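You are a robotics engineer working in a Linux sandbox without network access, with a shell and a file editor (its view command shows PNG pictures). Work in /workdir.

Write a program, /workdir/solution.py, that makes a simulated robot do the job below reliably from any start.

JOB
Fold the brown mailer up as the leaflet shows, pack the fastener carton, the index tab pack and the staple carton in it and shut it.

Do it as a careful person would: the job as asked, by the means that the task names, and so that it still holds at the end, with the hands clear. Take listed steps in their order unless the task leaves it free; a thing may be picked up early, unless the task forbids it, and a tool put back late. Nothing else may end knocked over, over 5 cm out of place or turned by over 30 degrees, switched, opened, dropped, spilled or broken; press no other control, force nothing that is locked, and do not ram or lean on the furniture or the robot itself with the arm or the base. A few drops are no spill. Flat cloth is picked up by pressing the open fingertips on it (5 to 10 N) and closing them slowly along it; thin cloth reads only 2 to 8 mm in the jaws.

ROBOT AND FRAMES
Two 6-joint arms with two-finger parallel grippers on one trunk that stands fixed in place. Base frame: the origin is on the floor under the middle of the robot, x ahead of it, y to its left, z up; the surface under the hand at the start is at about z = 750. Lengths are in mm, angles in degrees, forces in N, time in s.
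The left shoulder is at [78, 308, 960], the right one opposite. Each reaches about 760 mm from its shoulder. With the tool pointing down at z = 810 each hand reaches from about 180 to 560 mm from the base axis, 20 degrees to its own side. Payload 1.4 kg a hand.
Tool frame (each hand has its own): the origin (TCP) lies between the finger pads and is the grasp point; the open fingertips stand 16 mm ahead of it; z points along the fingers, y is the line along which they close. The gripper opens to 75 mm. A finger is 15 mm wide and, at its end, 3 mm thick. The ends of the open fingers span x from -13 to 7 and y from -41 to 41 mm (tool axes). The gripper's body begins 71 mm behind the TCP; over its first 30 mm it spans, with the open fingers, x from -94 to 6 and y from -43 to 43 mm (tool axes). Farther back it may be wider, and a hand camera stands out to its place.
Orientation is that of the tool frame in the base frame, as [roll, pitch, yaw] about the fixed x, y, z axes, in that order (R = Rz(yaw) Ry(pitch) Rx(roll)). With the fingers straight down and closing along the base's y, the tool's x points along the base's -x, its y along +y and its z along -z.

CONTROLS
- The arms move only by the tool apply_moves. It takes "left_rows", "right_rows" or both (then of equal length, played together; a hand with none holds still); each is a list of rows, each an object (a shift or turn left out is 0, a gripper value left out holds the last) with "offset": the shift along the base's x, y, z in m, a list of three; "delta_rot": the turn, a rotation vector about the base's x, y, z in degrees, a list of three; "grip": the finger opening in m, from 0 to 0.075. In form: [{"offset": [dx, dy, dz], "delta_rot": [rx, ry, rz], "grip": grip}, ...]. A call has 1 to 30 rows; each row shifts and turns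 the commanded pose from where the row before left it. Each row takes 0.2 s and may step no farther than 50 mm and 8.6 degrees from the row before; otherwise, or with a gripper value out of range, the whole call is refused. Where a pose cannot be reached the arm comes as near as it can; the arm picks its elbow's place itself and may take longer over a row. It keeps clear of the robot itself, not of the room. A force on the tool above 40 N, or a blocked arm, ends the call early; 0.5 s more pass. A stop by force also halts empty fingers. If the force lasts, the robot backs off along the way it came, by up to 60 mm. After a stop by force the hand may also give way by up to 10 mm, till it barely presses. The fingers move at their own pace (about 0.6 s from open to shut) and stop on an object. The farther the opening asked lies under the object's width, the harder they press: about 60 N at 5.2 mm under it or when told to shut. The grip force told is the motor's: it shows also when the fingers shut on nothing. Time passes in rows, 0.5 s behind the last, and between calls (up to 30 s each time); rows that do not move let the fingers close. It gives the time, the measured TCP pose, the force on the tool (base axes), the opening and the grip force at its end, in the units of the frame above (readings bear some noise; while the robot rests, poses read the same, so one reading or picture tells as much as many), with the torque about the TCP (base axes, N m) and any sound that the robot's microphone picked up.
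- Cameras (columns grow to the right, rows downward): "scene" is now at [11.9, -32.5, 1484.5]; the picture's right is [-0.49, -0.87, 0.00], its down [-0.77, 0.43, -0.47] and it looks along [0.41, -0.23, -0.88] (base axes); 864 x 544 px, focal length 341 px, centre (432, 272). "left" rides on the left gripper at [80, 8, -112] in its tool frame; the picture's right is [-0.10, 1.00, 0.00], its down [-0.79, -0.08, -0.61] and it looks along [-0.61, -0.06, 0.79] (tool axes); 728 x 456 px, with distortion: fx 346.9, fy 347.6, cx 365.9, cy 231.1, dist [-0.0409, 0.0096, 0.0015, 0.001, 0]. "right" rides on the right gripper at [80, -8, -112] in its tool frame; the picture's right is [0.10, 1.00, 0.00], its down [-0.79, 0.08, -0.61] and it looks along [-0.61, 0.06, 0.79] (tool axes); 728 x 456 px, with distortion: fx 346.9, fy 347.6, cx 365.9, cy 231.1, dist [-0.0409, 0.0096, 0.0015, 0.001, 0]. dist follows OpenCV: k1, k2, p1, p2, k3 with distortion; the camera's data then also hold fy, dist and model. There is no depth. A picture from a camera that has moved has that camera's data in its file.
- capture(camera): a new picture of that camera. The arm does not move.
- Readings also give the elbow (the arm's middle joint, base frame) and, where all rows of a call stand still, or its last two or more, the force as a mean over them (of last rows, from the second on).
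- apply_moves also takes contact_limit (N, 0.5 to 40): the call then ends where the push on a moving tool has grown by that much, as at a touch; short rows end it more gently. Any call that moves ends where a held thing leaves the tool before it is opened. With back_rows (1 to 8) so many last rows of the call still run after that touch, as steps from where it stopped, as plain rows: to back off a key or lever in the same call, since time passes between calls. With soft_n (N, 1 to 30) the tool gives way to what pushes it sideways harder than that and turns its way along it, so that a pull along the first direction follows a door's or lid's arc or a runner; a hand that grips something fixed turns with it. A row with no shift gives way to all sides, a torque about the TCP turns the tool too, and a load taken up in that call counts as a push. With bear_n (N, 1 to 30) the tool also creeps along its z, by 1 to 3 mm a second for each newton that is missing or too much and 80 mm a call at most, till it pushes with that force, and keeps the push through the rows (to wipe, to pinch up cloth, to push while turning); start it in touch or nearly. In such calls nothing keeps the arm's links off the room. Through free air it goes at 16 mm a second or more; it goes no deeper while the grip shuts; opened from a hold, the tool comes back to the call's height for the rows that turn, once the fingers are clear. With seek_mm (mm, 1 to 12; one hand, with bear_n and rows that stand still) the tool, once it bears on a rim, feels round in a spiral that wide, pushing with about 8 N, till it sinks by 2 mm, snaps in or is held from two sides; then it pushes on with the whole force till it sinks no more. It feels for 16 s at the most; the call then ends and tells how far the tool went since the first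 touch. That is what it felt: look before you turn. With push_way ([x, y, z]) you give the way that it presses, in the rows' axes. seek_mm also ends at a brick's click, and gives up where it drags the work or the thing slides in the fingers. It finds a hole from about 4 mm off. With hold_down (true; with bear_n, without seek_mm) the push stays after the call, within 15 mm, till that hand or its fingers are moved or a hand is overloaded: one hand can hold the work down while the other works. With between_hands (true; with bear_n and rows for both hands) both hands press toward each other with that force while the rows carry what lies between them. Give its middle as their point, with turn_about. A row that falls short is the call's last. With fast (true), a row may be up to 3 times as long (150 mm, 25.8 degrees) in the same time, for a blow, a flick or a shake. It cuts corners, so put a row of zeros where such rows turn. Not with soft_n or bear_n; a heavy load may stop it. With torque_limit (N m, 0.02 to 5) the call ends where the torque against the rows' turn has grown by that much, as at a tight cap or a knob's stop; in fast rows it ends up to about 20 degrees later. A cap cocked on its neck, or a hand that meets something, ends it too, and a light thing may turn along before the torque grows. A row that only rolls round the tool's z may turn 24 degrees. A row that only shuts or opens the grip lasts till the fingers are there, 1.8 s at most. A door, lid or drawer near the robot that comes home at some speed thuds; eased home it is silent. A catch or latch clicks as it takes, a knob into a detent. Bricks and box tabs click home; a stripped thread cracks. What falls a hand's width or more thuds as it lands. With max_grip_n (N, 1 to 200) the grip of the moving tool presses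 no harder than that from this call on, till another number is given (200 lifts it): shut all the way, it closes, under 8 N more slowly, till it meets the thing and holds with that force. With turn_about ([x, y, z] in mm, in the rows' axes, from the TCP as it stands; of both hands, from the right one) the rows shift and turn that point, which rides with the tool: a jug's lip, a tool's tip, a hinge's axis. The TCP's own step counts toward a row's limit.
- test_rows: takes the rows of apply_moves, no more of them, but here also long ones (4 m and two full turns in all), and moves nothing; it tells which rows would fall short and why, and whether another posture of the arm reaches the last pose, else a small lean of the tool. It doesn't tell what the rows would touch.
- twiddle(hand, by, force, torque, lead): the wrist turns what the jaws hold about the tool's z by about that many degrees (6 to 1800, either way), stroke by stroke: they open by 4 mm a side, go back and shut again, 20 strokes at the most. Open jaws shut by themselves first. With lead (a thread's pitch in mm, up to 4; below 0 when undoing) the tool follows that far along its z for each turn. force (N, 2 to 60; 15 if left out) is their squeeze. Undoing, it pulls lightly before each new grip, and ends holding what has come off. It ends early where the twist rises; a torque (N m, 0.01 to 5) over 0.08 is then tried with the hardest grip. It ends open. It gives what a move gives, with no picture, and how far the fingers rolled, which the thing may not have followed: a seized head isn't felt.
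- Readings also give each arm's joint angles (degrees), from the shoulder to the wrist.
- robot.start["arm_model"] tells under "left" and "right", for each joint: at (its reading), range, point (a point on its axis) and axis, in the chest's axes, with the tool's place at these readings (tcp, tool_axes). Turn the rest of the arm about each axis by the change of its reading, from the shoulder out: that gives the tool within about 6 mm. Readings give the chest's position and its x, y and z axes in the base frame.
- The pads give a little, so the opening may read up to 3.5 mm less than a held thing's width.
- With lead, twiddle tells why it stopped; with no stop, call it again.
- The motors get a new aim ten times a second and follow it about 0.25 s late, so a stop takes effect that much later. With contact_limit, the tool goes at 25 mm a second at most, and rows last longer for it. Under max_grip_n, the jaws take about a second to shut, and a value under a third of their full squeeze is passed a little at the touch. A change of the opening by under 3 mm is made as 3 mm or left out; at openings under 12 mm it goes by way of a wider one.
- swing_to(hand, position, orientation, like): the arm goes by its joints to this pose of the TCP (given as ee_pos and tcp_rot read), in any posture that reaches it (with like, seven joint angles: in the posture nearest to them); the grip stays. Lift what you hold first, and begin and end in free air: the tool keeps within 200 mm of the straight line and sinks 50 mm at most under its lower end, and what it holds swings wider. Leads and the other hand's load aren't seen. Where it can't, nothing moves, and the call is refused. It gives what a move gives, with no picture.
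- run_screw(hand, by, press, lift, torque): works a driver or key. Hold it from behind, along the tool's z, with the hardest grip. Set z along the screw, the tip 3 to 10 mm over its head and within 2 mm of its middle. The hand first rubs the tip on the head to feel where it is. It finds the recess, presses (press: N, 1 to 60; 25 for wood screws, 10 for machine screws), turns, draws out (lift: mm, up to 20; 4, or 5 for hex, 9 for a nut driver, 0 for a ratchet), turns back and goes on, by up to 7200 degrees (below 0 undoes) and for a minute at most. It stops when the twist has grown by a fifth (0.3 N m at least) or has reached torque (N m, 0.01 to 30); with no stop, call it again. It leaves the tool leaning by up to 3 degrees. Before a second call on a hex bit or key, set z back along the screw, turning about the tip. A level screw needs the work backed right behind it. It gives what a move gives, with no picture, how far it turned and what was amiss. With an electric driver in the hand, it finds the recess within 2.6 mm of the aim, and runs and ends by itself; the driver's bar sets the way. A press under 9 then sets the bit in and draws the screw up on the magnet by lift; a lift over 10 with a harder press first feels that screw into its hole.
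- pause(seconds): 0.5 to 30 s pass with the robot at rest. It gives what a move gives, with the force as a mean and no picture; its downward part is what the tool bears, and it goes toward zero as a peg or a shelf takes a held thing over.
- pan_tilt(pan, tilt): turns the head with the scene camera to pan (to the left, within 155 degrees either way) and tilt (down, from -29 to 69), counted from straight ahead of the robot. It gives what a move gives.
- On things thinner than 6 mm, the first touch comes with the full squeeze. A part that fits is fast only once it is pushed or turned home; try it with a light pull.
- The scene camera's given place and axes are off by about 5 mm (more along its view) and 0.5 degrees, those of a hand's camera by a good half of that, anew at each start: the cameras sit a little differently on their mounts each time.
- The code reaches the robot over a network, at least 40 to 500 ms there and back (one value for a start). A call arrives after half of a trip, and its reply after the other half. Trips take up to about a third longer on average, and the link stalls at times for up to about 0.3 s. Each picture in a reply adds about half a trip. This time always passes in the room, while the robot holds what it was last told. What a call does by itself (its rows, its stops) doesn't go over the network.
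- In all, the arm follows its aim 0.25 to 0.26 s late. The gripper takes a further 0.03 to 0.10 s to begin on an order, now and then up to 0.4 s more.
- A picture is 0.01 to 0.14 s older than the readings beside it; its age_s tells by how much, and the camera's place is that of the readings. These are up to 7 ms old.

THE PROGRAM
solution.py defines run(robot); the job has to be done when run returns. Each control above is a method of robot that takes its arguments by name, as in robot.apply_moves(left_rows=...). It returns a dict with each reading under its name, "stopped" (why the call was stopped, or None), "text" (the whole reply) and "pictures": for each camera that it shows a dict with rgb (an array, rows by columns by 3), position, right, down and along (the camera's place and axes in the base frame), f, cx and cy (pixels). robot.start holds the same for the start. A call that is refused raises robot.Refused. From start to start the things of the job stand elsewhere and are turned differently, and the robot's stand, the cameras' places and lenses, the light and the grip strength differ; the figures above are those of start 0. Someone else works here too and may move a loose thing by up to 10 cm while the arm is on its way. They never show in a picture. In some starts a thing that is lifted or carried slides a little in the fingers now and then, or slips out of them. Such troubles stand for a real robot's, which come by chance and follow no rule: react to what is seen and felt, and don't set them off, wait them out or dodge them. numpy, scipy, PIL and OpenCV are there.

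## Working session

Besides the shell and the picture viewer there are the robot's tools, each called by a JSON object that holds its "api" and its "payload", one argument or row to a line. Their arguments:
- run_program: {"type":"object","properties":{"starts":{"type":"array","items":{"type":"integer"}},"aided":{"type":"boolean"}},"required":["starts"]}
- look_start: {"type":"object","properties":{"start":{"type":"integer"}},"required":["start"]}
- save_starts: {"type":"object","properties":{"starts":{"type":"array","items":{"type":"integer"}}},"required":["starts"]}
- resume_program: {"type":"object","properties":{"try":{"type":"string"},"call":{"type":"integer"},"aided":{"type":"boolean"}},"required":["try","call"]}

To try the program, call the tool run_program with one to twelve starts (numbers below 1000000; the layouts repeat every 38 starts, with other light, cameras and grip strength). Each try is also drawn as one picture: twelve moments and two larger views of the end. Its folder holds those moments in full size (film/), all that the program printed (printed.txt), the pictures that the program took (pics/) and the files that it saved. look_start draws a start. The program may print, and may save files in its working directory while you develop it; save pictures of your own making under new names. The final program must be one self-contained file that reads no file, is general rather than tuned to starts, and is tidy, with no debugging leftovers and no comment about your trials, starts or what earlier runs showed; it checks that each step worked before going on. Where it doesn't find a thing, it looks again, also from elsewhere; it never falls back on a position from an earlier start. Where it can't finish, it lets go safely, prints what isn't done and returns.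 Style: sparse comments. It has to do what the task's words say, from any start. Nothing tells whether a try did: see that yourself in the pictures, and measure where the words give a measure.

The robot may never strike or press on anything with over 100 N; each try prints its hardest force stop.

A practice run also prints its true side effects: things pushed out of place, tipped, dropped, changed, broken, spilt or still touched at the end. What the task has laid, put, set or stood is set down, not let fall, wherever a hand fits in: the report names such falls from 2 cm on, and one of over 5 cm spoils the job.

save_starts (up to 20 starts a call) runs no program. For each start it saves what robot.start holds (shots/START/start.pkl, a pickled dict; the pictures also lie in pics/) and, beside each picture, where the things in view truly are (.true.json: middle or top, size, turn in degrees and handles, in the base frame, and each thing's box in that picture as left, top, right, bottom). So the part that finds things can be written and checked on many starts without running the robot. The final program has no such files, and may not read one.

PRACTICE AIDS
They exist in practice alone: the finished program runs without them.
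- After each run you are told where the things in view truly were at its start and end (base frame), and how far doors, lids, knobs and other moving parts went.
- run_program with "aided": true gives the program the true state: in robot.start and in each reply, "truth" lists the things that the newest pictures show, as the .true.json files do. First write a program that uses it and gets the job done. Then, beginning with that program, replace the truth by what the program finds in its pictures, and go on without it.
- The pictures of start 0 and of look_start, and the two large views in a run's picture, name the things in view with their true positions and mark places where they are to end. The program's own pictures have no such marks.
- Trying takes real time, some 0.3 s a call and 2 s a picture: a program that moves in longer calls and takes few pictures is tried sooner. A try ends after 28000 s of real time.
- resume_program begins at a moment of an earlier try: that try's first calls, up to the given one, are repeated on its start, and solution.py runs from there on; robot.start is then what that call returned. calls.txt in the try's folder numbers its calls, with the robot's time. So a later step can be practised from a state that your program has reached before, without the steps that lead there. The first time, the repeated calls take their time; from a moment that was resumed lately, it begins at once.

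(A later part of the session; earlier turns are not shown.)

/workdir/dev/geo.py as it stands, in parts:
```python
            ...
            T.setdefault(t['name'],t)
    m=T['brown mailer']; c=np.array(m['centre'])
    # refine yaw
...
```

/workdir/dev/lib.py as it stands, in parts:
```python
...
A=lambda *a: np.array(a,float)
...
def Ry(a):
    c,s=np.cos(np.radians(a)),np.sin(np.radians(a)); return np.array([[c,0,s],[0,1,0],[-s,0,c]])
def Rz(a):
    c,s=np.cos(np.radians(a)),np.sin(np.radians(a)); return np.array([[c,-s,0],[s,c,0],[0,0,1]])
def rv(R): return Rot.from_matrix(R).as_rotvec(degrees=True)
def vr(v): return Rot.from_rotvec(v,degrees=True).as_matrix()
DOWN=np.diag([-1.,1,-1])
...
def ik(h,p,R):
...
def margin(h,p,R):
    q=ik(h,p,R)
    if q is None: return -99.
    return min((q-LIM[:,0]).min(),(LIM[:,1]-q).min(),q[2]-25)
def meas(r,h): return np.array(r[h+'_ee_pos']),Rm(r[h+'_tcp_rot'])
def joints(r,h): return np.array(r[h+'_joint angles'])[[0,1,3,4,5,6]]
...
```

```bash
cd /workdir; cat > dev/bot.py <<'E'
from lib import *
class Bot:
    def __init__(s,robot,cmd=None):
        s.robot=robot; s.r=robot.start
        s.cmd={h:meas(s.r,h) for h in H}
        s.grip={h:s.r[h+'_opening'] for h in H}
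        s.log=[]; s.n=0; s.verbose=True
    def pose(s,h): return meas(s.r,h)
    def call(s,name,**kw):
        r=getattr(s.robot,name)(**kw); s.n+=1
        if 'left_ee_pos' in r: s.r=r
        return r
    def play(s,paths,grips=None,tag='',**kw):
        """paths: hand -> list of (p,R)"""
        n=max(len(v) for v in paths.values())
        for a in range(0,n,30):
            rows={}
            for h,P in paths.items():
                P=list(P)+[P[-1]]*(n-len(P)); rr=[]; p0,R0=s.cmd[h]
                for i in range(a,min(n,a+30)):
                    p,R=P[i][:2]
                    row={'offset':[float(x) for x in (p-p0)/1000],'delta_rot':[float(x) for x in rv(R@R0.T)]}
                    if len(P[i])>2 and P[i][2] is not None: row['grip']=float(P[i][2])/1000
                    rr.append(row); p0,R0=p,R
                rows[h+'_rows']=rr; s.cmd[h]=(p0,R0)
            r=s.call('apply_moves',**rows,**kw)
            odd=[l for l in r['text'].split('\n') if not l.startswith(('time_s','left_','right_','chest','head pan','left joints','right joints'))]
            if s.verbose:
                for h in paths:
                    p,R=s.pose(h)
                    print(f"#{s.n} {tag} t={r['time_s']} {h[0]} p={p} e={p-s.cmd[h][0]} er={rv(R@s.cmd[h][1].T)} F={np.array(r[h+'_contact_force'])} o={r[h+'_opening']} g={r[h+'_grip_force']}",*odd)
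            if r['stopped'] or any('out of reach' in l for l in odd):
                for h in paths: s.cmd[h]=s.pose(h)
                return r
        return r
    def line(s,a,b,step=30,turn=6,grip=None):
        (p0,R0),(p,R)=a[:2],b[:2]; w=rv(R@R0.T)
        n=int(max(1,np.ceil(np.linalg.norm(p-p0)/step),np.ceil(np.linalg.norm(w)/turn)))
        return [(p0+(p-p0)*k/n,vr(w*k/n)@R0,grip) for k in range(1,n+1)]
    def go(s,h,p,R=None,grip=None,step=30,turn=6,hold=0,tag='',**kw):
        R=s.cmd[h][1] if R is None else R
        P=s.line(s.cmd[h],(np.array(p,float),R),step,turn,grip)
        return s.play({h:P+[P[-1]]*hold},tag=tag,**kw)
    def by(s,h,d,**kw): return s.go(h,s.cmd[h][0]+np.array(d,float),**kw)
    def cap(s,cam,tag=''):
        r=s.call('capture',camera=cam)
        s.log.append(dict(tag=tag,cam=cam,r=r,n=s.n,cmd=dict(s.cmd)))
        pickle.dump(s.log,open('log.pkl','wb'))
        return r
def aim(h,p,pitch=0,roll=0):
    az=np.degrees(np.arctan2(p[1]-(300 if h=='left' else -300),p[0]-60))
    return Rz(az)@Ry(-pitch)@DOWN@Rz(roll)
def things(r): return {t['name'].replace('brown mailer ',''):t for t in (r['truth']['things'] if isinstance(r['truth'],dict) else r['truth'])}
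E
cat > solution.py <<'E'
import sys; sys.path.insert(0,'/workdir/dev')
from bot import *
def run(robot):
    b=Bot(robot)
    print(type(robot.start['truth']))
    b.go('right',A(250,-450,980),DOWN)
    b.cap('scene')
    for k in range(2): b.by('right',[0,0,0],hold=2,tag='zero')
    for h in ('right','left'):
        for p,pitch,roll in [((380,-80,900),0,0),((380,-80,830),0,0),((380,-80,830),0,50),((380,-80,830),0,-50),((420,-60,830),25,0),((330,-160,830),10,30),((330,60,830),25,-30),((480,-60,850),20,0)]:
            p=A(*p)
            if h=='left': p[1]+=120
            R=aim(h,p,pitch,roll)
            if margin(h,p,R)<3: print('skip',p); continue
            b.go(h,p,R); b.cap(h,'cal')
        if h=='right':
            p=A(330,-340,800); b.go(h,p,aim(h,p),grip=0)
            for k in range(6): b.by(h,[2,0,0],tag='x+')
            for k in range(6): b.by(h,[-2,0,0],tag='x-')
            for k in range(4): b.by(h,[0,2,0],tag='y+')
            for k in range(5): b.by(h,[0,-2,0],tag='y-')
            for k in range(6): b.by(h,[0,0,2],tag='z+')
            for k in range(6): b.by(h,[0,0,-2],tag='z-')
            b.by(h,[0,0,-50],step=3,contact_limit=5,tag='touch')
            b.by(h,[0,0,0],hold=2,tag='zero')
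            for k in range(4): b.by(h,[0,0,-3],tag='z-')
            b.by(h,[0,0,40],tag='up')
            b.go('right',A(250,-450,980),DOWN,grip=75)
E
```

```text
(no output)
```

{"api": "run_program", "payload": {
  "starts": [13],
  "aided": true
}}

```text
start 13: the program ran to its end; ended at 89 s after 78 calls; force stops 0; side effects: none; picture: runs/005_start13/film.png
truly, at the start (base frame, mm): brown mailer middle [356.0, -57.0, 751.0], turned -102.0 degrees; fastener carton middle [348.0, 295.0, 766.0], turned -94.0 degrees; brown mailer inside top [360.0, -58.0, 753.0], turned -102.0 degrees; index tab pack middle [433.0, 294.0, 766.0], turned -90.0 degrees; staple carton middle [518.0, 294.0, 766.0], turned -87.0 degrees; brown mailer front wall middle [266.0, -38.0, 751.0], turned to 0.0 degrees (shut 90.0, open 0.0); goods board middle [433.0, 294.0, 754.0], turned -90.0 degrees; brown mailer right front ear middle [244.0, -152.0, 751.0], turned to -0.0 degrees (shut 90.0, open 0.0); brown mailer left front ear middle [291.0, 75.0, 751.0], turned to -0.0 degrees (shut 90.0, open 0.0); brown mailer right outer wall middle [330.0, -182.0, 751.0], turned to -0.0 degrees (shut 90.0, open 0.0); brown mailer left outer wall middle [382.0, 68.0, 751.0], turned to -0.0 degrees (shut 90.0, open 0.0); brown mailer back wall middle [446.0, -76.0, 751.0], turned to -0.0 degrees (shut 90.0, open 0.0); brown mailer right wall top middle [323.0, -219.0, 751.0], turned to 0.0 degrees (shut 90.0, open 0.0); brown mailer left wall top middle [389.0, 106.0, 751.0], turned to 0.0 degrees (shut 90.0, open 0.0); brown mailer left inner wall middle [397.0, 142.0, 751.0], turned to 0.0 degrees (shut 90.0, open 0.0); brown mailer right back ear middle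 [421.0, -188.0, 751.0], turned to 0.0 degrees (shut 90.0, open 0.0)
truly, at the end (base frame, mm): brown mailer middle [356.0, -57.0, 751.0], turned -102.0 degrees; fastener carton middle [348.0, 295.0, 766.0], turned -94.0 degrees; brown mailer inside top [360.0, -58.0, 753.0], turned -102.0 degrees; index tab pack middle [433.0, 294.0, 766.0], turned -90.0 degrees; staple carton middle [518.0, 294.0, 766.0], turned -87.0 degrees; brown mailer left back ear middle [468.0, 38.0, 751.0], turned to 0.0 degrees (shut 90.0, open 0.0); brown mailer left lid wing middle [556.0, 12.0, 751.0], turned to 0.0 degrees (shut 90.0, open 0.0); brown mailer left outer wall middle [382.0, 68.0, 751.0], turned to -0.0 degrees (shut 90.0, open 0.0); brown mailer left wall top middle [389.0, 106.0, 751.0], turned to 0.0 degrees (shut 90.0, open 0.0); brown mailer left inner wall middle [397.0, 142.0, 751.0], turned to 0.0 degrees (shut 90.0, open 0.0); brown mailer back wall middle [446.0, -76.0, 751.0], turned to -0.0 degrees (shut 90.0, open 0.0); brown mailer lid middle [535.0, -94.0, 751.0], turned to 0.0 degrees (shut 90.0, open 0.0); brown mailer left front ear middle [291.0, 75.0, 751.0], turned to -0.0 degrees (shut 90.0, open 0.0); brown mailer tuck flap middle [620.0, -111.0, 751.0], turned to -0.0 degrees (shut 90.0, open 0.0); brown mailer front wall middle [266.0, -38.0, 751.0], turned to 0.0 degrees (shut 90.0, open 0.0); goods board middle [433.0, 294.0, 754.0], turned -90.0 degrees
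truly, parts that move: brown mailer front wall turns from 90 (shut) to 0 (open) degrees: 0 at the start, 0 to 0 on the way, 0 at the end; brown mailer right front ear turns from 90 (shut) to 0 (open) degrees: -0 at the start, -0 to -0 on the way, -0 at the end; brown mailer left front ear turns from 90 (shut) to 0 (open) degrees: -0 at the start, -0 to -0 on the way, -0 at the end; brown mailer right outer wall turns from 90 (shut) to 0 (open) degrees: -0 at the start, -0 to -0 on the way, -0 at the end; brown mailer left outer wall turns from 90 (shut) to 0 (open) degrees: -0 at the start, -0 to -0 on the way, -0 at the end; brown mailer back wall turns from 90 (shut) to 0 (open) degrees: -0 at the start, -0 to -0 on the way, -0 at the end; brown mailer right wall top turns from 90 (shut) to 0 (open) degrees: 0 at the start, 0 to 0 on the way, 0 at the end; brown mailer left wall top turns from 90 (shut) to 0 (open) degrees: 0 at the start, 0 to 0 on the way, 0 at the end
[-0.   0.6 -0.6] F=[ 1.1  0.2 -2.8] o=0.0 g=43.7
#50 z- t=53.3 r p=[ 327.9 -340.   803. ] e=[-2.1  2.  -5. ] er=[-0.   0.6 -0.6] F=[ 1.9  1.2 -1. ] o=0.0 g=43.5
#51 z- t=54.1 r p=[ 328.  -340.1  802.8] e=[-2.   1.9 -3.2] er=[-0.   0.6 -0.6] F=[ 1.7  0.9 -0.4] o=0.0 g=43.1
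#52 z- t=54.9 r p=[ 328.1 -340.4  802.5] e=[-1.9  1.6 -1.5] er=[-0.   0.5 -0.6] F=[0.9 1.4 0. ] o=0.0 g=43.5
#53 z- t=55.6 r p=[ 328.3 -340.4  802.3] e=[-1.7  1.6  0.3] er=[-0.   0.4 -0.6] F=[1.4 1.2 0. ] o=0.0 g=43.1
#54 z- t=56.4 r p=[ 328.6 -340.4  802. ] e=[-1.4  1.6  2. ] er=[-0.   0.4 -0.6] F=[ 1.1 -0.2  0.1] o=0.0 g=42.8
#55 touch t=60.6 r p=[ 334.2 -341.   765.4] e=[ 4.2  1.  15.4] er=[-0.2 -0.8 -0.6] F=[-1.1  0.2  2.4] o=0.0 g=42.8 stopped in row 17 (right hand): the force on the tool changed by as much as was asked; the commanded pose now lies on the row's line, as far along as the tool got
#56 zero t=61.7 r p=[ 334.2 -341.   765.4] e=[0. 0. 0.] er=[0. 0. 0.] F=[-0.4 -0.2  1.1] o=0.0 g=42.8
#57 z- t=62.5 r p=[ 334.4 -341.2  765.1] e=[ 0.2 -0.2  2.7] er=[-0.  -0.1 -0. ] F=[-0.8  1.4  2.5] o=0.0 g=42.6
#58 z- t=63.3 r p=[ 334.4 -340.9  764.8] e=[0.2 0.1 5.4] er=[-0.  -0.1 -0. ] F=[-0.7  0.8  3.5] o=0.0 g=43.4
#59 z- t=64.1 r p=[ 334.5 -340.8  764.3] e=[0.3 0.2 7.9] er=[-0.  -0.1  0.1] F=[-0.7 -0.6  4.8] o=0.0 g=43.3
#60 z- t=64.8 r p=[ 334.6 -341.   764.2] e=[ 0.4  0.  10.8] er=[-0.  -0.1 -0. ] F=[-0.4 -0.5  7.7] o=0.0 g=43.3
#61 up t=65.8 r p=[ 330.1 -340.2  782.8] e=[ -4.1   0.8 -10.6] er=[0.1 0.4 0. ] F=[-0.5 -0.3 -2.2] o=0.0 g=43.7
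#62  t=68.0 r p=[ 255.8 -451.8  969. ] e=[  5.8  -1.8 -11. ] er=[-0.3  0.2 -1.5] F=[ 0.6  0.3 -1.4] o=75.1 g=0.1
#63  t=70.5 l p=[384.8  38.5 904.3] e=[ 4.8 -1.5  4.3] er=[-1.3 -1.6  1.1] F=[-4.   3.7 -1.1] o=75.1 g=0.0
#65  t=71.8 l p=[379.   41.8 844. ] e=[-1.   1.8 14. ] er=[0.2 0.2 1. ] F=[-0.1  0.2  0. ] o=75.1 g=0.0
#67  t=74.3 l p=[375.9  47.  820.9] e=[-4.1  7.  -9.1] er=[1.9 2.  2.1] F=[ 3.6 -3.   0.2] o=75.1 g=0.1
#69  t=78.4 l p=[374.2  41.1 820.6] e=[-5.8  1.1 -9.4] er=[ 1.4  2.1 -2.5] F=[ 3.7 -3.1 -0.6] o=75.1 g=0.0
#71  t=81.0 l p=[413.4  61.8 818.6] e=[ -6.6   1.8 -11.4] er=[2.  2.1 1.2] F=[ 2.5 -2.9 -0.5] o=75.1 g=0.1
#73  t=83.4 l p=[334.7 -42.2 837.3] e=[ 4.7 -2.2  7.3] er=[-1.9 -1.4  1.6] F=[-3.   5.8  0.8] o=75.1 g=0.1
#75  t=87.1 l p=[326.  184.6 824.9] e=[-4.   4.6 -5.1] er=[ 2.3  1.8 -1.2] F=[ 1.9 -1.9  0. ] o=75.1 g=0.1
#77  t=89.2 l p=[487.2  54.9 861.9] e=[ 7.2 -5.1 11.9] er=[-3.  -2.5  1.5] F=[-4.3  1.7  0.4] o=75.1 g=0.1
```

```bash
cd /workdir; head -42 runs/005_start13/printed.txt | cut -c1-130; python3 - <<'E'
import pickle,sys
sys.path.insert(0,'dev')
from PIL import Image
L=pickle.load(open('runs/005_start13/log.pkl','rb'))
W=Image.new('RGB',(546*3,342*3))
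for i,l in enumerate(L[1:10]):
    W.paste(Image.fromarray(l['r']['pictures'][l['cam']]['rgb']).rotate(180).resize((546,342)),((i%3)*546,(i//3)*342))
W.save('dev/v.png')
E
```

```text
<class 'list'>
#1  t=3.6 r p=[ 249.6 -447.9  978. ] e=[-0.4  2.1 -2. ] er=[-0.7 -0.8 -1.7] F=[-2.   2.4 -2.1] o=75.1 g=0.0
#3 zero t=4.9 r p=[ 249.  -448.7  978.2] e=[-1.   1.3 -1.8] er=[-0.6 -0.6 -0.8] F=[-1.9  2.1 -2.5] o=75.1 g=0.0
#4 zero t=6.0 r p=[ 249.1 -448.8  978.3] e=[-0.9  1.2 -1.7] er=[-0.6 -0.6 -0.8] F=[-2.6  2.  -2.2] o=75.1 g=0.0
#5  t=9.4 r p=[381.1 -78.8 901.8] e=[1.1 1.2 1.8] er=[ 1.7 -1.4  0.5] F=[-3.8 -2.6 -2. ] o=75.1 g=0.0
#7  t=10.7 r p=[377.6 -80.7 842.9] e=[-2.4 -0.7 12.9] er=[0.5 0.3 0.5] F=[ 1.3 -0.1  1.8] o=75.1 g=0.1
#9  t=13.2 r p=[373.3 -80.5 825.3] e=[-6.7 -0.5 -4.7] er=[-0.5  2.   2.3] F=[ 3.3  2.  -1. ] o=75.1 g=0.1
#11  t=17.2 r p=[373.4 -83.9 820.2] e=[-6.6 -3.9 -9.8] er=[-1.2  2.2 -2.5] F=[ 3.9  2.9 -0.9] o=75.1 g=0.0
#13  t=19.9 r p=[411.8 -61.3 817.9] e=[ -8.2  -1.3 -12.1] er=[-1.8  2.7  2.3] F=[ 4.1  2.  -0.7] o=75.1 g=0.0
#15  t=21.9 r p=[ 335.1 -157.1  825.5] e=[ 5.1  2.9 -4.5] er=[-0.2 -0.4  1.8] F=[ 3.   1.1 -1.4] o=75.1 g=0.1
#17  t=25.6 r p=[324.2  50.3 832.5] e=[-5.8 -9.7  2.5] er=[-0.5  1.  -2.4] F=[-2.2 -3.2  0.3] o=75.1 g=0.2
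#19  t=28.1 r p=[486.2 -59.1 858.6] e=[6.2 0.9 8.6] er=[ 0.1 -2.9  1.3] F=[-5.4 -2.8  0.6] o=75.1 g=0.1
#21  t=31.0 r p=[ 324.9 -337.8  796.1] e=[-5.1  2.2 -3.9] er=[ 0.1  2.  -1.2] F=[ 2.3  0.2 -1.4] o=0.0 g=43.3
#22 x+ t=31.7 r p=[ 324.8 -338.3  795.9] e=[-7.2  1.7 -4.1] er=[ 0.1  2.  -0.9] F=[ 1.7  0.4 -1.2] o=0.0 g=43.7
#23 x+ t=32.5 r p=[ 324.8 -338.5  795.7] e=[-9.2  1.5 -4.3] er=[ 0.1  2.  -0.9] F=[ 1.  -0.2 -1.3] o=0.0 g=42.6
#24 x+ t=33.3 r p=[ 324.8 -338.1  795.6] e=[-11.2   1.9  -4.4] er=[ 0.1  2.  -0.9] F=[-0.1  0.2 -1.1] o=0.0 g=42.8
#25 x+ t=34.0 r p=[ 325.9 -338.1  796.2] e=[-12.1   1.9  -3.8] er=[ 0.1  1.9 -0.8] F=[-1.4 -0.2 -0.8] o=0.0 g=42.3
#26 x+ t=34.8 r p=[ 329.6 -338.7  797.1] e=[-10.4   1.3  -2.9] er=[ 0.1  1.4 -0.8] F=[-1.   0.1 -0.2] o=0.0 g=43.2
#27 x+ t=35.6 r p=[ 334.3 -339.   799. ] e=[-7.7  1.  -1. ] er=[ 0.   0.7 -0.8] F=[-1.7  1.1 -0.1] o=0.0 g=43.0
#28 x- t=36.3 r p=[ 334.5 -339.1  799.2] e=[-5.5  0.9 -0.8] er=[ 0.   0.7 -0.8] F=[-0.8  0.3 -0.5] o=0.0 g=43.2
#29 x- t=37.1 r p=[ 334.8 -339.3  799.3] e=[-3.2  0.7 -0.7] er=[-0.   0.6 -0.8] F=[ 0.7 -0.5 -0.5] o=0.0 g=43.4
#30 x- t=37.9 r p=[ 334.7 -339.5  799.3] e=[-1.3  0.5 -0.7] er=[-0.   0.6 -0.8] F=[ 1.2  0.3 -0.7] o=0.0 g=43.2
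#31 x- t=38.6 r p=[ 334.2 -339.9  799.1] e=[ 0.2  0.1 -0.9] er=[-0.   0.6 -0.9] F=[ 3.5 -0.5  0. ] o=0.0 g=43.6
#32 x- t=39.4 r p=[ 330.4 -339.3  797.8] e=[-1.6  0.7 -2.2] er=[ 0.1  1.1 -0.9] F=[ 3.3  0.2 -0.6] o=0.0 g=43.4
#33 x- t=40.2 r p=[ 327.6 -338.7  797.1] e=[-2.4  1.3 -2.9] er=[ 0.1  1.5 -0.9] F=[ 3.9  0.7 -1.2] o=0.0 g=42.5
#34 y+ t=41.0 r p=[ 327.1 -338.   796.6] e=[-2.9  0.  -3.4] er=[ 0.1  1.6 -0.8] F=[ 3.2 -0.4 -1.1] o=0.0 g=43.0
#35 y+ t=41.7 r p=[ 326.7 -337.4  796.5] e=[-3.3 -1.4 -3.5] er=[ 0.1  1.6 -0.7] F=[ 2.8 -1.3 -0.5] o=0.0 g=42.8
#36 y+ t=42.5 r p=[ 326.  -336.4  796.4] e=[-4.  -2.4 -3.6] er=[ 0.2  1.8 -0.6] F=[ 2.5 -1.3 -1.2] o=0.0 g=42.7
#37 y+ t=43.3 r p=[ 325.4 -334.   795.9] e=[-4.6 -2.  -4.1] er=[ 0.2  1.8 -0.2] F=[ 3.4 -0.2 -0.4] o=0.0 g=43.1
#38 y- t=44.0 r p=[ 325.4 -334.5  796. ] e=[-4.6 -0.5 -4. ] er=[ 0.2  1.8 -0.2] F=[ 3.8 -0.1 -1.4] o=0.0 g=43.2
#39 y- t=44.8 r p=[ 325.3 -335.1  795.8] e=[-4.7  0.9 -4.2] er=[ 0.2  1.8 -0.3] F=[ 2.5 -1.1 -1.4] o=0.0 g=43.0
#40 y- t=45.6 r p=[ 325.2 -335.9  795.9] e=[-4.8  2.1 -4.1] er=[ 0.1  1.8 -0.4] F=[ 2.7  1.2 -1.6] o=0.0 g=43.0
#41 y- t=46.4 r p=[ 325.  -337.8  796.1] e=[-5.   2.2 -3.9] er=[ 0.1  1.8 -0.6] F=[ 3.  -0.3 -1.6] o=0.0 g=42.8
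#42 y- t=47.1 r p=[ 324.6 -338.8  795.8] e=[-5.4  3.2 -4.2] er=[ 0.2  1.8 -0.6] F=[ 2.5  0.  -1.1] o=0.0 g=42.6
#43 z+ t=47.9 r p=[ 324.5 -339.   796. ] e=[-5.5  3.  -6. ] er=[ 0.2  1.9 -0.6] F=[ 2.2  0.5 -1.7] o=0.0 g=43.0
#44 z+ t=48.7 r p=[ 324.9 -339.4  797.8] e=[-5.1  2.6 -6.2] er=[ 0.1  1.6 -0.5] F=[ 2.8  0.7 -1.2] o=0.0 g=43.6
#45 z+ t=49.5 r p=[ 325.3 -339.6  798.9] e=[-4.7  2.4 -7.1] er=[ 0.1  1.4 -0.6] F=[ 1.6  0.8 -3.4] o=0.0 g=42.9
#46 z+ t=50.2 r p=[ 326.2 -339.7  800.5] e=[-3.8  2.3 -7.5] er=[ 0.1  1.2 -0.5] F=[ 2.1  0.2 -2.3] o=0.0 g=42.8
#47 z+ t=51.0 r p=[ 326.7 -339.7  801.3] e=[-3.3  2.3 -8.7] er=[ 0.1  1.  -0.6] F=[ 1.1  0.7 -2.6] o=0.0 g=43.0
#48 z+ t=51.8 r p=[ 327.5 -339.7  802.8] e=[-2.5  2.3 -9.2] er=[ 0.   0.7 -0.6] F=[ 1.5  0.2 -1.7] o=0.0 g=43.1
#49 z- t=52.5 r p=[ 327.8 -339.9  803.2] e=[-2.2  2.1 -6.8] er=[-0.   0.6 -0.6] F=[ 1.1  0.2 -2.8] o=0.0 g=43.7
#50 z- t=53.3 r p=[ 327.9 -340.   803. ] e=[-2.1  2.  -5. ] er=[-0.   0.6 -0.6] F=[ 1.9  1.2 -1. ] o=0.0 g=43.5
```

View /workdir/dev/v.png

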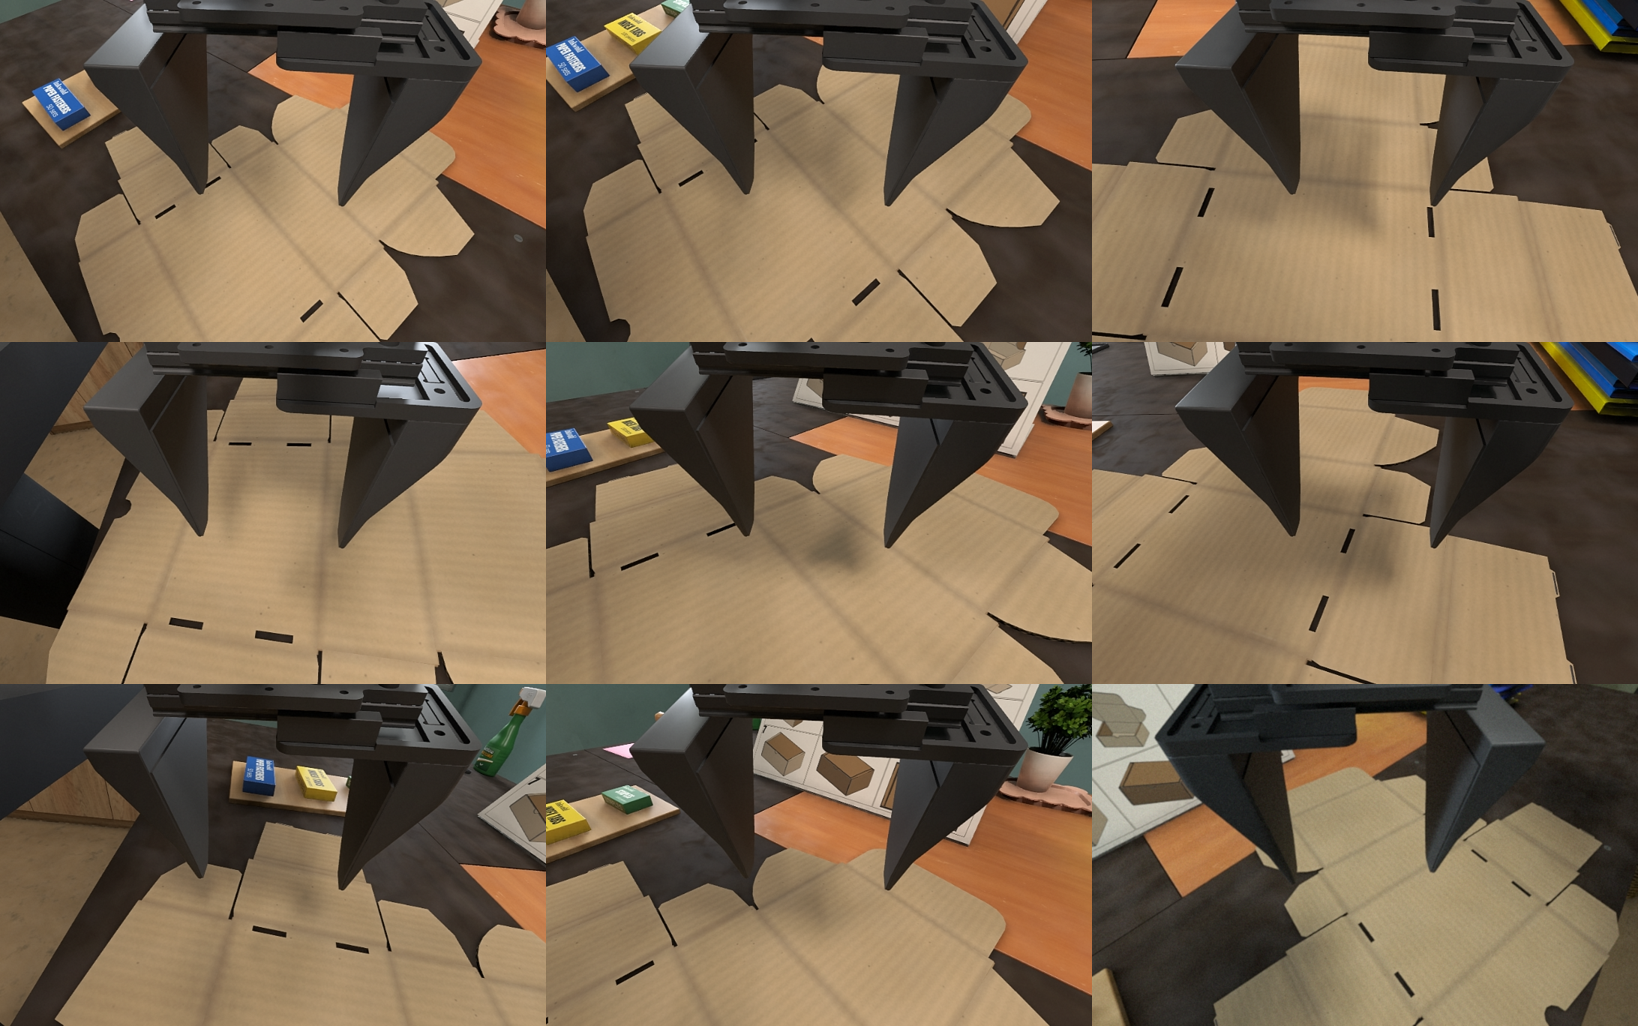

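```bash
cd /workdir; cat > dev/vis.py <<'E'
from lib import *
import cv2
class Cam:
    def __init__(s,d):
        s.rgb=d['rgb']; s.p=np.array(d['position'],float)
        M=np.array([d['right'],d['down'],d['along']],float).T
        u,_,vt=np.linalg.svd(M); s.R=u@vt
        s.fx=d['f']; s.fy=d.get('fy',d['f']); s.cx=d['cx']; s.cy=d['cy']
        s.dist=np.array(d.get('dist',[0]*5),float); s.h,s.w=s.rgb.shape[:2]
    def proj(s,P,p=None,R=None):
        p=s.p if p is None else p; R=s.R if R is None else R
        c=(P-p)@R; z=np.maximum(c[...,2],1e-3); x=c[...,0]/z; y=c[...,1]/z
        k1,k2,p1,p2,k3=s.dist; r2=np.minimum(x*x+y*y,3); k=1+r2*(k1+r2*(k2+r2*k3))
        xd=x*k+2*p1*x*y+p2*(r2+2*x*x); yd=y*k+p1*(r2+2*y*y)+2*p2*x*y
        return np.stack([s.fx*xd+s.cx,s.fy*yd+s.cy],-1)
    def ray(s,uv):
        uv=np.asarray(uv,float)
        K=np.array([[s.fx,0,s.cx],[0,s.fy,s.cy],[0,0,1]])
        n=cv2.undistortPoints(uv.reshape(-1,1,2),K,s.dist).reshape(-1,2)
        d=np.c_[n,np.ones(len(n))]@s.R.T
        return (d/np.linalg.norm(d,axis=1,keepdims=True)).reshape(uv.shape[:-1]+(3,))
def rect(cam,o,R,ur,vr_,res=0.5,z=0):
    U,V=np.meshgrid(np.arange(ur[0],ur[1],res),np.arange(vr_[1],vr_[0],-res))
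    P=o+np.stack([U,V,U*0+z],-1)@R.T
    uv=cam.proj(P).astype(np.float32)
    return cv2.remap(cam.rgb,uv[...,0],uv[...,1],cv2.INTER_CUBIC)
E
python3 - <<'E'
import pickle,sys
sys.path.insert(0,'dev')
from vis import *
from PIL import Image
L=pickle.load(open('runs/005_start13/log.pkl','rb'))
o=A(356,-57,752.7); R=Rz(-101.7)
ims=[]
for i in (1,2,9,4):
    l=L[i]; c=Cam(l['r']['pictures'][l['cam']])
    im=rect(c,o,R,(-250,250),(-140,310),0.6).copy()
    f=lambda u,v:(int((u+250)/0.6),int((310-v)/0.6))
    for u in (-93.2,93.2,162.3,-162.3,237,-237): cv2.line(im,f(u,-57),f(u,57),(255,0,0),1)
    for v in (-57.5,57.5,126.6,237.8,-125.7,298.8): cv2.line(im,f(-90,v),f(90,v),(255,0,0),1)
    ims.append(im)
Image.fromarray(np.vstack([np.hstack(ims[:2]),np.hstack(ims[2:])])).save('dev/v.png')
for l in L[1:]:
    h=l['cam']; q=joints(l['r'],h); print(h,q,q-ik(h,*l['cmd'][h]))
E
```

```text
Traceback (most recent call last):
  File "<stdin>", line 17, in <module>
  File "/workdir/dev/lib.py", line 53, in joints
    def joints(r,h): return np.array(r[h+'_joint angles'])[[0,1,3,4,5,6]]
                                     ~^^^^^^^^^^^^^^^^^^^
KeyError: 'right_joint angles'
```

View /workdir/dev/v.png

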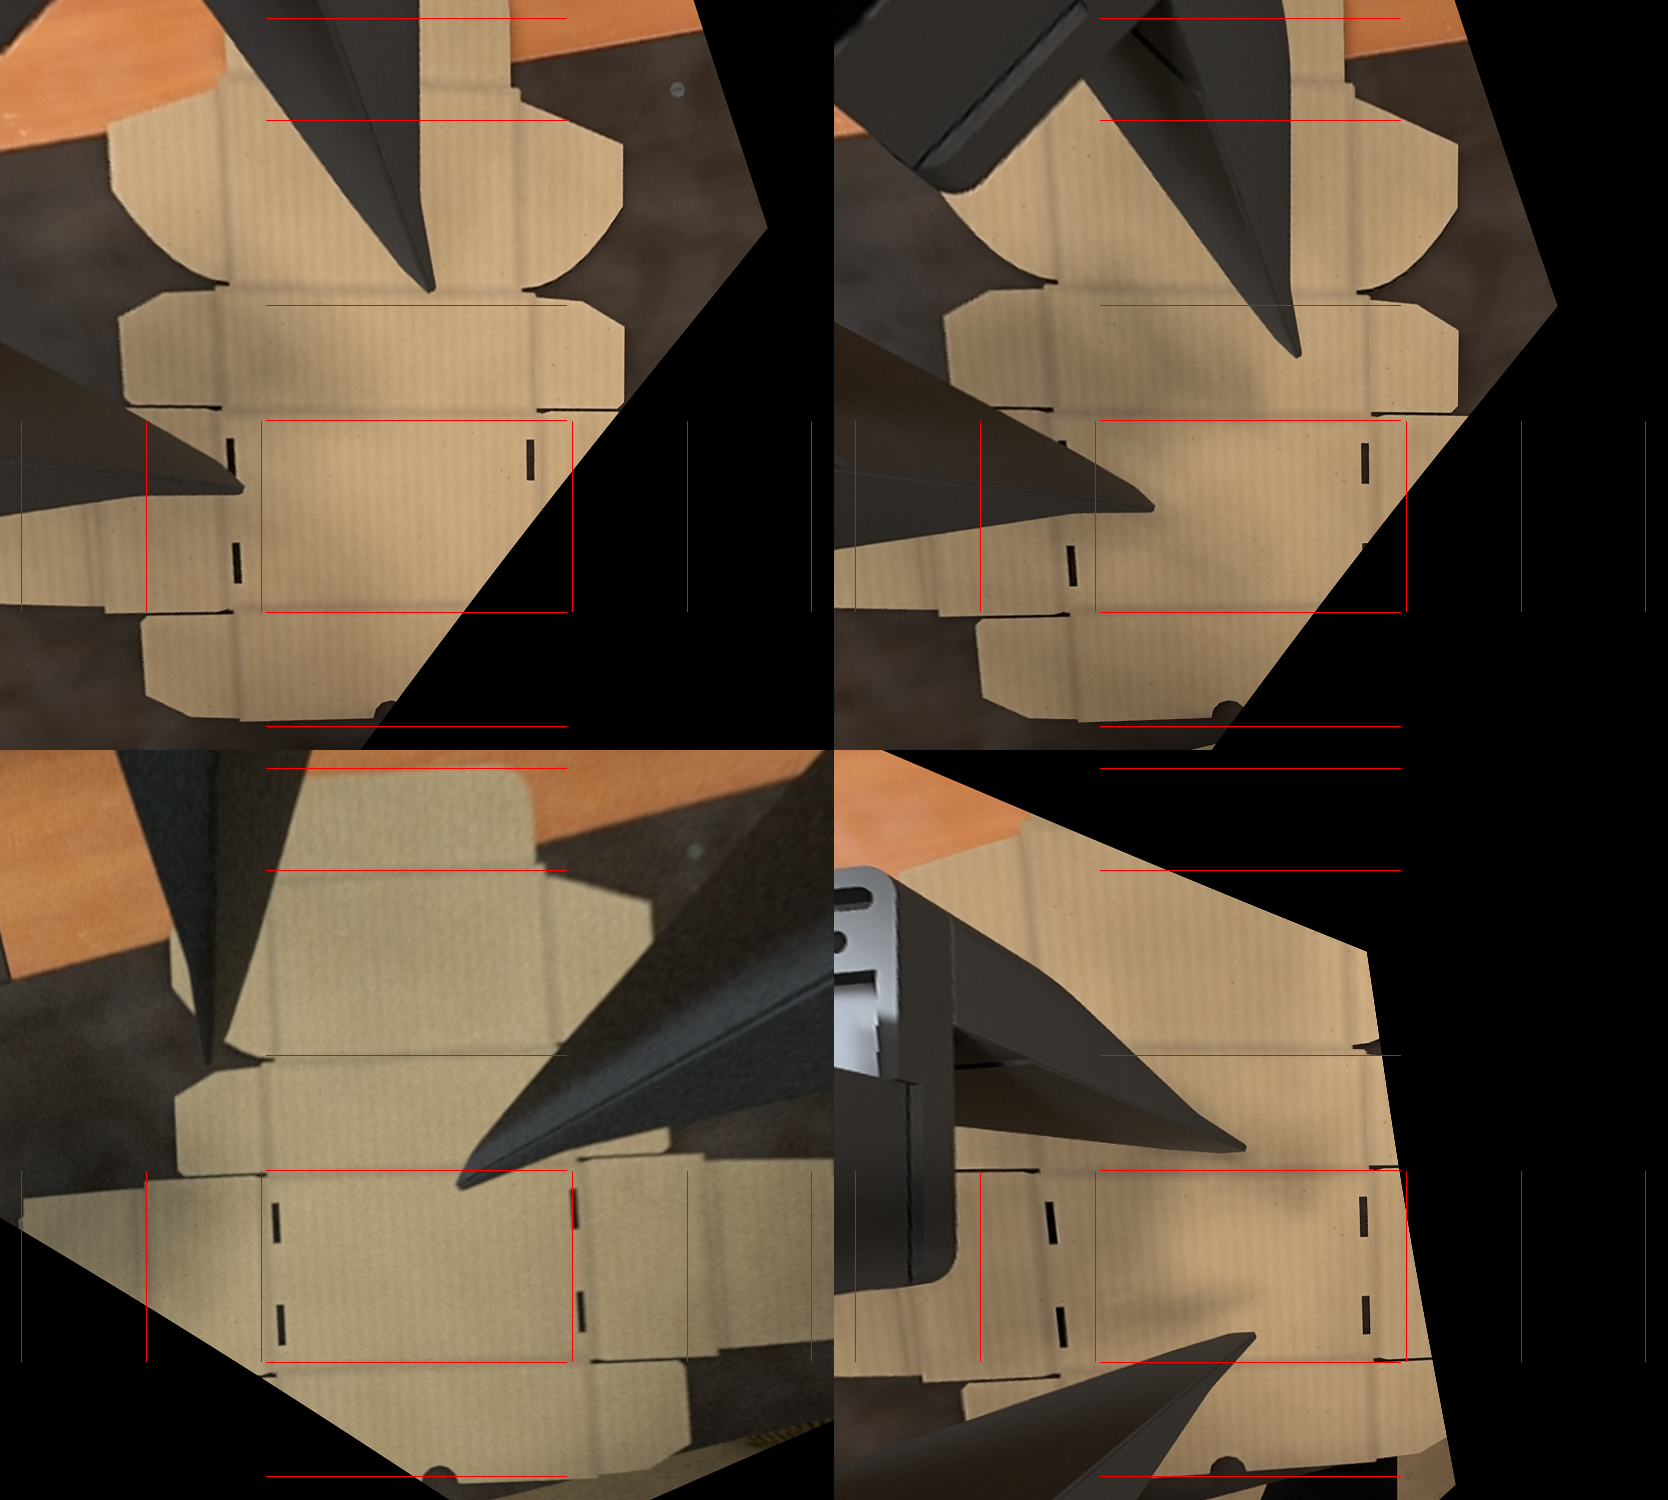

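```bash
cd /workdir; cat > dev/blank.py <<'E'
from vis import *
from scipy.ndimage import map_coordinates, gaussian_filter
def arc(c,r,a0,a1,n=5): return [(c[0]+r*np.cos(t),c[1]+r*np.sin(t)) for t in np.radians(np.linspace(a0,a1,n))]
EAR=[(92,60),(138,60),(141.2,63),(141.2,109),(121,124),(92,124)]
HALF=[arc((0,-125.7),10,90,0)+[(89,-125.7)],
      [(u,-v) for u,v in EAR[::-1]][:-1],
      [(142,-58.8),(164,-58.8)],[(168,-55),(234,-55),(234,55),(168,55)],[(164,58.8),(142,58.8)],
      EAR[1:],
      [(90,131),(105,142),(120,160),(133,185),(133,208),(84,230)],[(78,242)]+arc((64,284.8),14,0,90)+[(0,298.8)],
      [(84.3,19),(84.3,43),(88.5,43),(88.5,19),(84.3,19)],[(84.3,-43),(84.3,-19),(88.5,-19),(88.5,-43),(84.3,-43)]]
def samples(half,step=4):
    P=[];N=[]
    for c in half:
        c=np.array(c,float)
        for a,b in zip(c[:-1],c[1:]):
            L=np.linalg.norm(b-a); n=max(1,int(round(L/step))); t=(b-a)/L
            for k in range(n):
                p=a+(b-a)*(k+.5)/n
                for s in (1,-1): P.append((s*p[0],p[1],0)); N.append((s*t[1],-t[0],0))
    return np.array(P),np.array(N)
def sample(img,uv):
    return cv2.remap(img,uv[...,0].astype(np.float32),uv[...,1].astype(np.float32),cv2.INTER_LINEAR,borderMode=cv2.BORDER_REPLICATE)
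def cardness(rgb,ref):
    f=cv2.GaussianBlur(rgb.astype(np.float32),(0,0),0.7)+6
    l=np.log(f); r=np.log(np.array(ref,np.float32)+6)
    d=l-r; m=d.mean(-1); c=d-m[...,None]
    return np.exp(-(c**2).sum(-1)/(2*0.13**2))*np.clip((m+1.1)/0.6,0,1)
def fit(cam,P,N,p,R,ref,ranges=(30,20,12,8,5,3,3),mask=None):
    """camera pose (p,R) in the model's frame"""
    C=cardness(cam.rgb,ref); F=cv2.GaussianBlur(cam.rgb.astype(np.float32),(0,0),0.7)
    for rg in ranges:
        uv=cam.proj(P,p,R); tt=cam.proj(P+np.cross([0,0,1],N)*.5,p,R)-uv; nn=cam.proj(P+N*.5,p,R)-uv
        n=np.c_[tt[:,1],-tt[:,0]]; n/=np.linalg.norm(n,axis=1,keepdims=True)+1e-9; n*=np.sign((n*nn).sum(1))[:,None]
        ok=(uv[:,0]>3)&(uv[:,0]<cam.w-4)&(uv[:,1]>3)&(uv[:,1]<cam.h-4)&((P-p)@R[:,2]>20)
        if mask is not None: ok&=sample(mask,uv[None])[0]<.5
        s=np.arange(-rg-2,rg+2.1,.5); S=uv[ok,None]+n[ok,None]*s[None,:,None]
        c=sample(C,S); f=sample(F,S)
        g=np.linalg.norm(f[:,3:-5]-f[:,5:-3],axis=-1)/np.linalg.norm(ref)
        g=(np.linalg.norm(f[:,2:-6]-f[:,6:-2],axis=-1)/np.linalg.norm(ref))*np.clip(c[:,:-8]-c[:,8:]*.7,0,1)
        if mask is not None: g*=sample(mask,S)[:,4:-4]<.5
        ss=s[4:-4]; k=np.argmax(g*(1-.4*(ss/rg)**2),1); i=np.arange(len(k)); good=(g[i,k]>.06)&(k>0)&(k<len(ss)-1)
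        g2=np.linalg.norm(f[:,3:-5]-f[:,5:-3],axis=-1)
        W=np.maximum(g2-.5*g2[i,k][:,None],0)*(np.abs(ss[None]-ss[k][:,None])<=2); d=(W*ss).sum(1)/(W.sum(1)+1e-9)
        Pi=P[ok][good]; ni=n[ok][good]; tg=(uv[ok]+n[ok]*d[:,None])[good]
        for it in range(4):
            u0=cam.proj(Pi,p,R); r=((tg-u0)*ni).sum(1); J=[]
            for j in range(6):
                e=np.zeros(6); e[j]=.05
                J.append(((cam.proj(Pi,p+e[:3],vr(e[3:])@R)-u0)*ni).sum(1)/.05)
            J=np.array(J).T; w=1/(1+(r/max(.5,rg/4))**2)**1
            x=np.linalg.solve(J.T@(J*w[:,None])+np.diag([.02]*3+[.3]*3),J.T@(w*r))
            p=p+x[:3]; R=vr(x[3:])@R
    return p,R,dict(n=int((abs(r)<1).sum()),of=int(ok.sum()),med=float(np.median(abs(r))))
def fingermask(cam):
    g=cv2.GaussianBlur(cam.rgb,(0,0),1.5).astype(np.float32)
    return None
E
python3 - <<'E'
import pickle,sys
sys.path.insert(0,'dev')
from blank import *
from PIL import Image
L=pickle.load(open('runs/005_start13/log.pkl','rb'))
o=A(356,-57,752.7); Rw=Rz(-101.7)
P,N=samples(HALF)
acc=[];out=[]
for l in L:
    c=Cam(l['r']['pictures'][l['cam']])
    ref=np.median(sample(c.rgb,c.proj(o+np.array([[u,v,0] for u in range(-70,71,10) for v in range(-100,120,10)])@Rw.T)[None])[0],0)
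    p,R,inf=fit(c,P,N,Rw.T@(c.p-o),Rw.T@c.R,ref,ranges=(50,40,30,30,20,12,8,5,3,3) if l['cam']!='scene' else (8,5,3,2))
    print(l['cam'],inf,o+Rw@p-c.p,rv(Rw@R@c.R.T))
    out.append((p,R))
    c.p,c.R=p,R
    im=rect(c,A(0,0,0),np.eye(3),(-250,250),(-140,310),0.25)
    if l['cam']!='scene' and inf['n']>inf['of']*.2: acc.append(im)
pickle.dump(out,open('dev/poses.pkl','wb'))
acc=np.array(acc); acc=np.concatenate([acc,acc[:,:,::-1]])[:,:,1000:]
im=np.sort(acc,0)[-5].copy()
f=lambda u,v:(int(u/0.25),int((310-v)/0.25))
for c in HALF:
    for a,b in zip(c[:-1],c[1:]): cv2.line(im,f(*a),f(*b),(255,0,0),1)
Image.fromarray(im).save('dev/v.png')
E
```

```text
scene {'n': 360, 'of': 488, 'med': 0.4350131998239125} [  7.2  -0.9 -21.2] [-0.7 -0.7 -0.2]
right {'n': 140, 'of': 350, 'med': 0.665742103214708} [15.9 -7.4  2.7] [-2.2  4.8  0.3]
right {'n': 107, 'of': 355, 'med': 0.8079458530357447} [13.9 -9.   4.7] [-2.3  5.1  0.2]
right {'n': 67, 'of': 292, 'med': 0.8794559294509121} [ -7.2 -10.6  -5.6] [-1.7 -0.5  0.8]
right {'n': 107, 'of': 279, 'med': 0.45658126784733777} [12.1 -9.7 -1.7] [-2.7  5.  -0.5]
right {'n': 104, 'of': 261, 'med': 0.43665255874649034} [ 9.3 -9.6  1.2] [-2.7  5.7  0.4]
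right {'n': 134, 'of': 310, 'med': 0.5340394021247508} [13.4 -7.8  0.4] [-1.   5.2  0.3]
right {'n': 97, 'of': 199, 'med': 0.7235246187504546} [ 18.8 -15.5   1.2] [-4.9  4.6  0.9]
right {'n': 94, 'of': 187, 'med': 0.6093112362575439} [ 7.4 -7.  -0.9] [-2.2  4.7 -0.5]
left {'n': 213, 'of': 396, 'med': 0.5432151003123511} [ 3.  -1.2 -7.2] [ 0.8 -1.6 -2.9]
left {'n': 153, 'of': 383, 'med': 0.5801774648176345} [ 3.3  0.6 -5.8] [ 1.  -1.1 -3. ]
left {'n': 60, 'of': 381, 'med': 0.9373890988817865} [ 15.1   6.4 -14.4] [-3.   1.5 -2.2]
left {'n': 115, 'of': 290, 'med': 0.5481599983925541} [-5.1  1.8 -8.9] [ 0.4 -1.2 -3.2]
left {'n': 164, 'of': 288, 'med': 0.4821258422904803} [ 3.2 -1.3 -5.9] [ 1.8 -1.5 -2.3]
left {'n': 142, 'of': 269, 'med': 0.5277437943426394} [ 7.6 -3.8 -1.9] [ 1.6 -1.8 -2.5]
left {'n': 131, 'of': 280, 'med': 0.6832863403829726} [-3.5 -6.2 -8.1] [ 2.6 -2.  -1.3]
left {'n': 73, 'of': 179, 'med': 0.5906993635726178} [ 2.4 -5.3 -2.5] [ 2.2 -1.5 -1.1]
```

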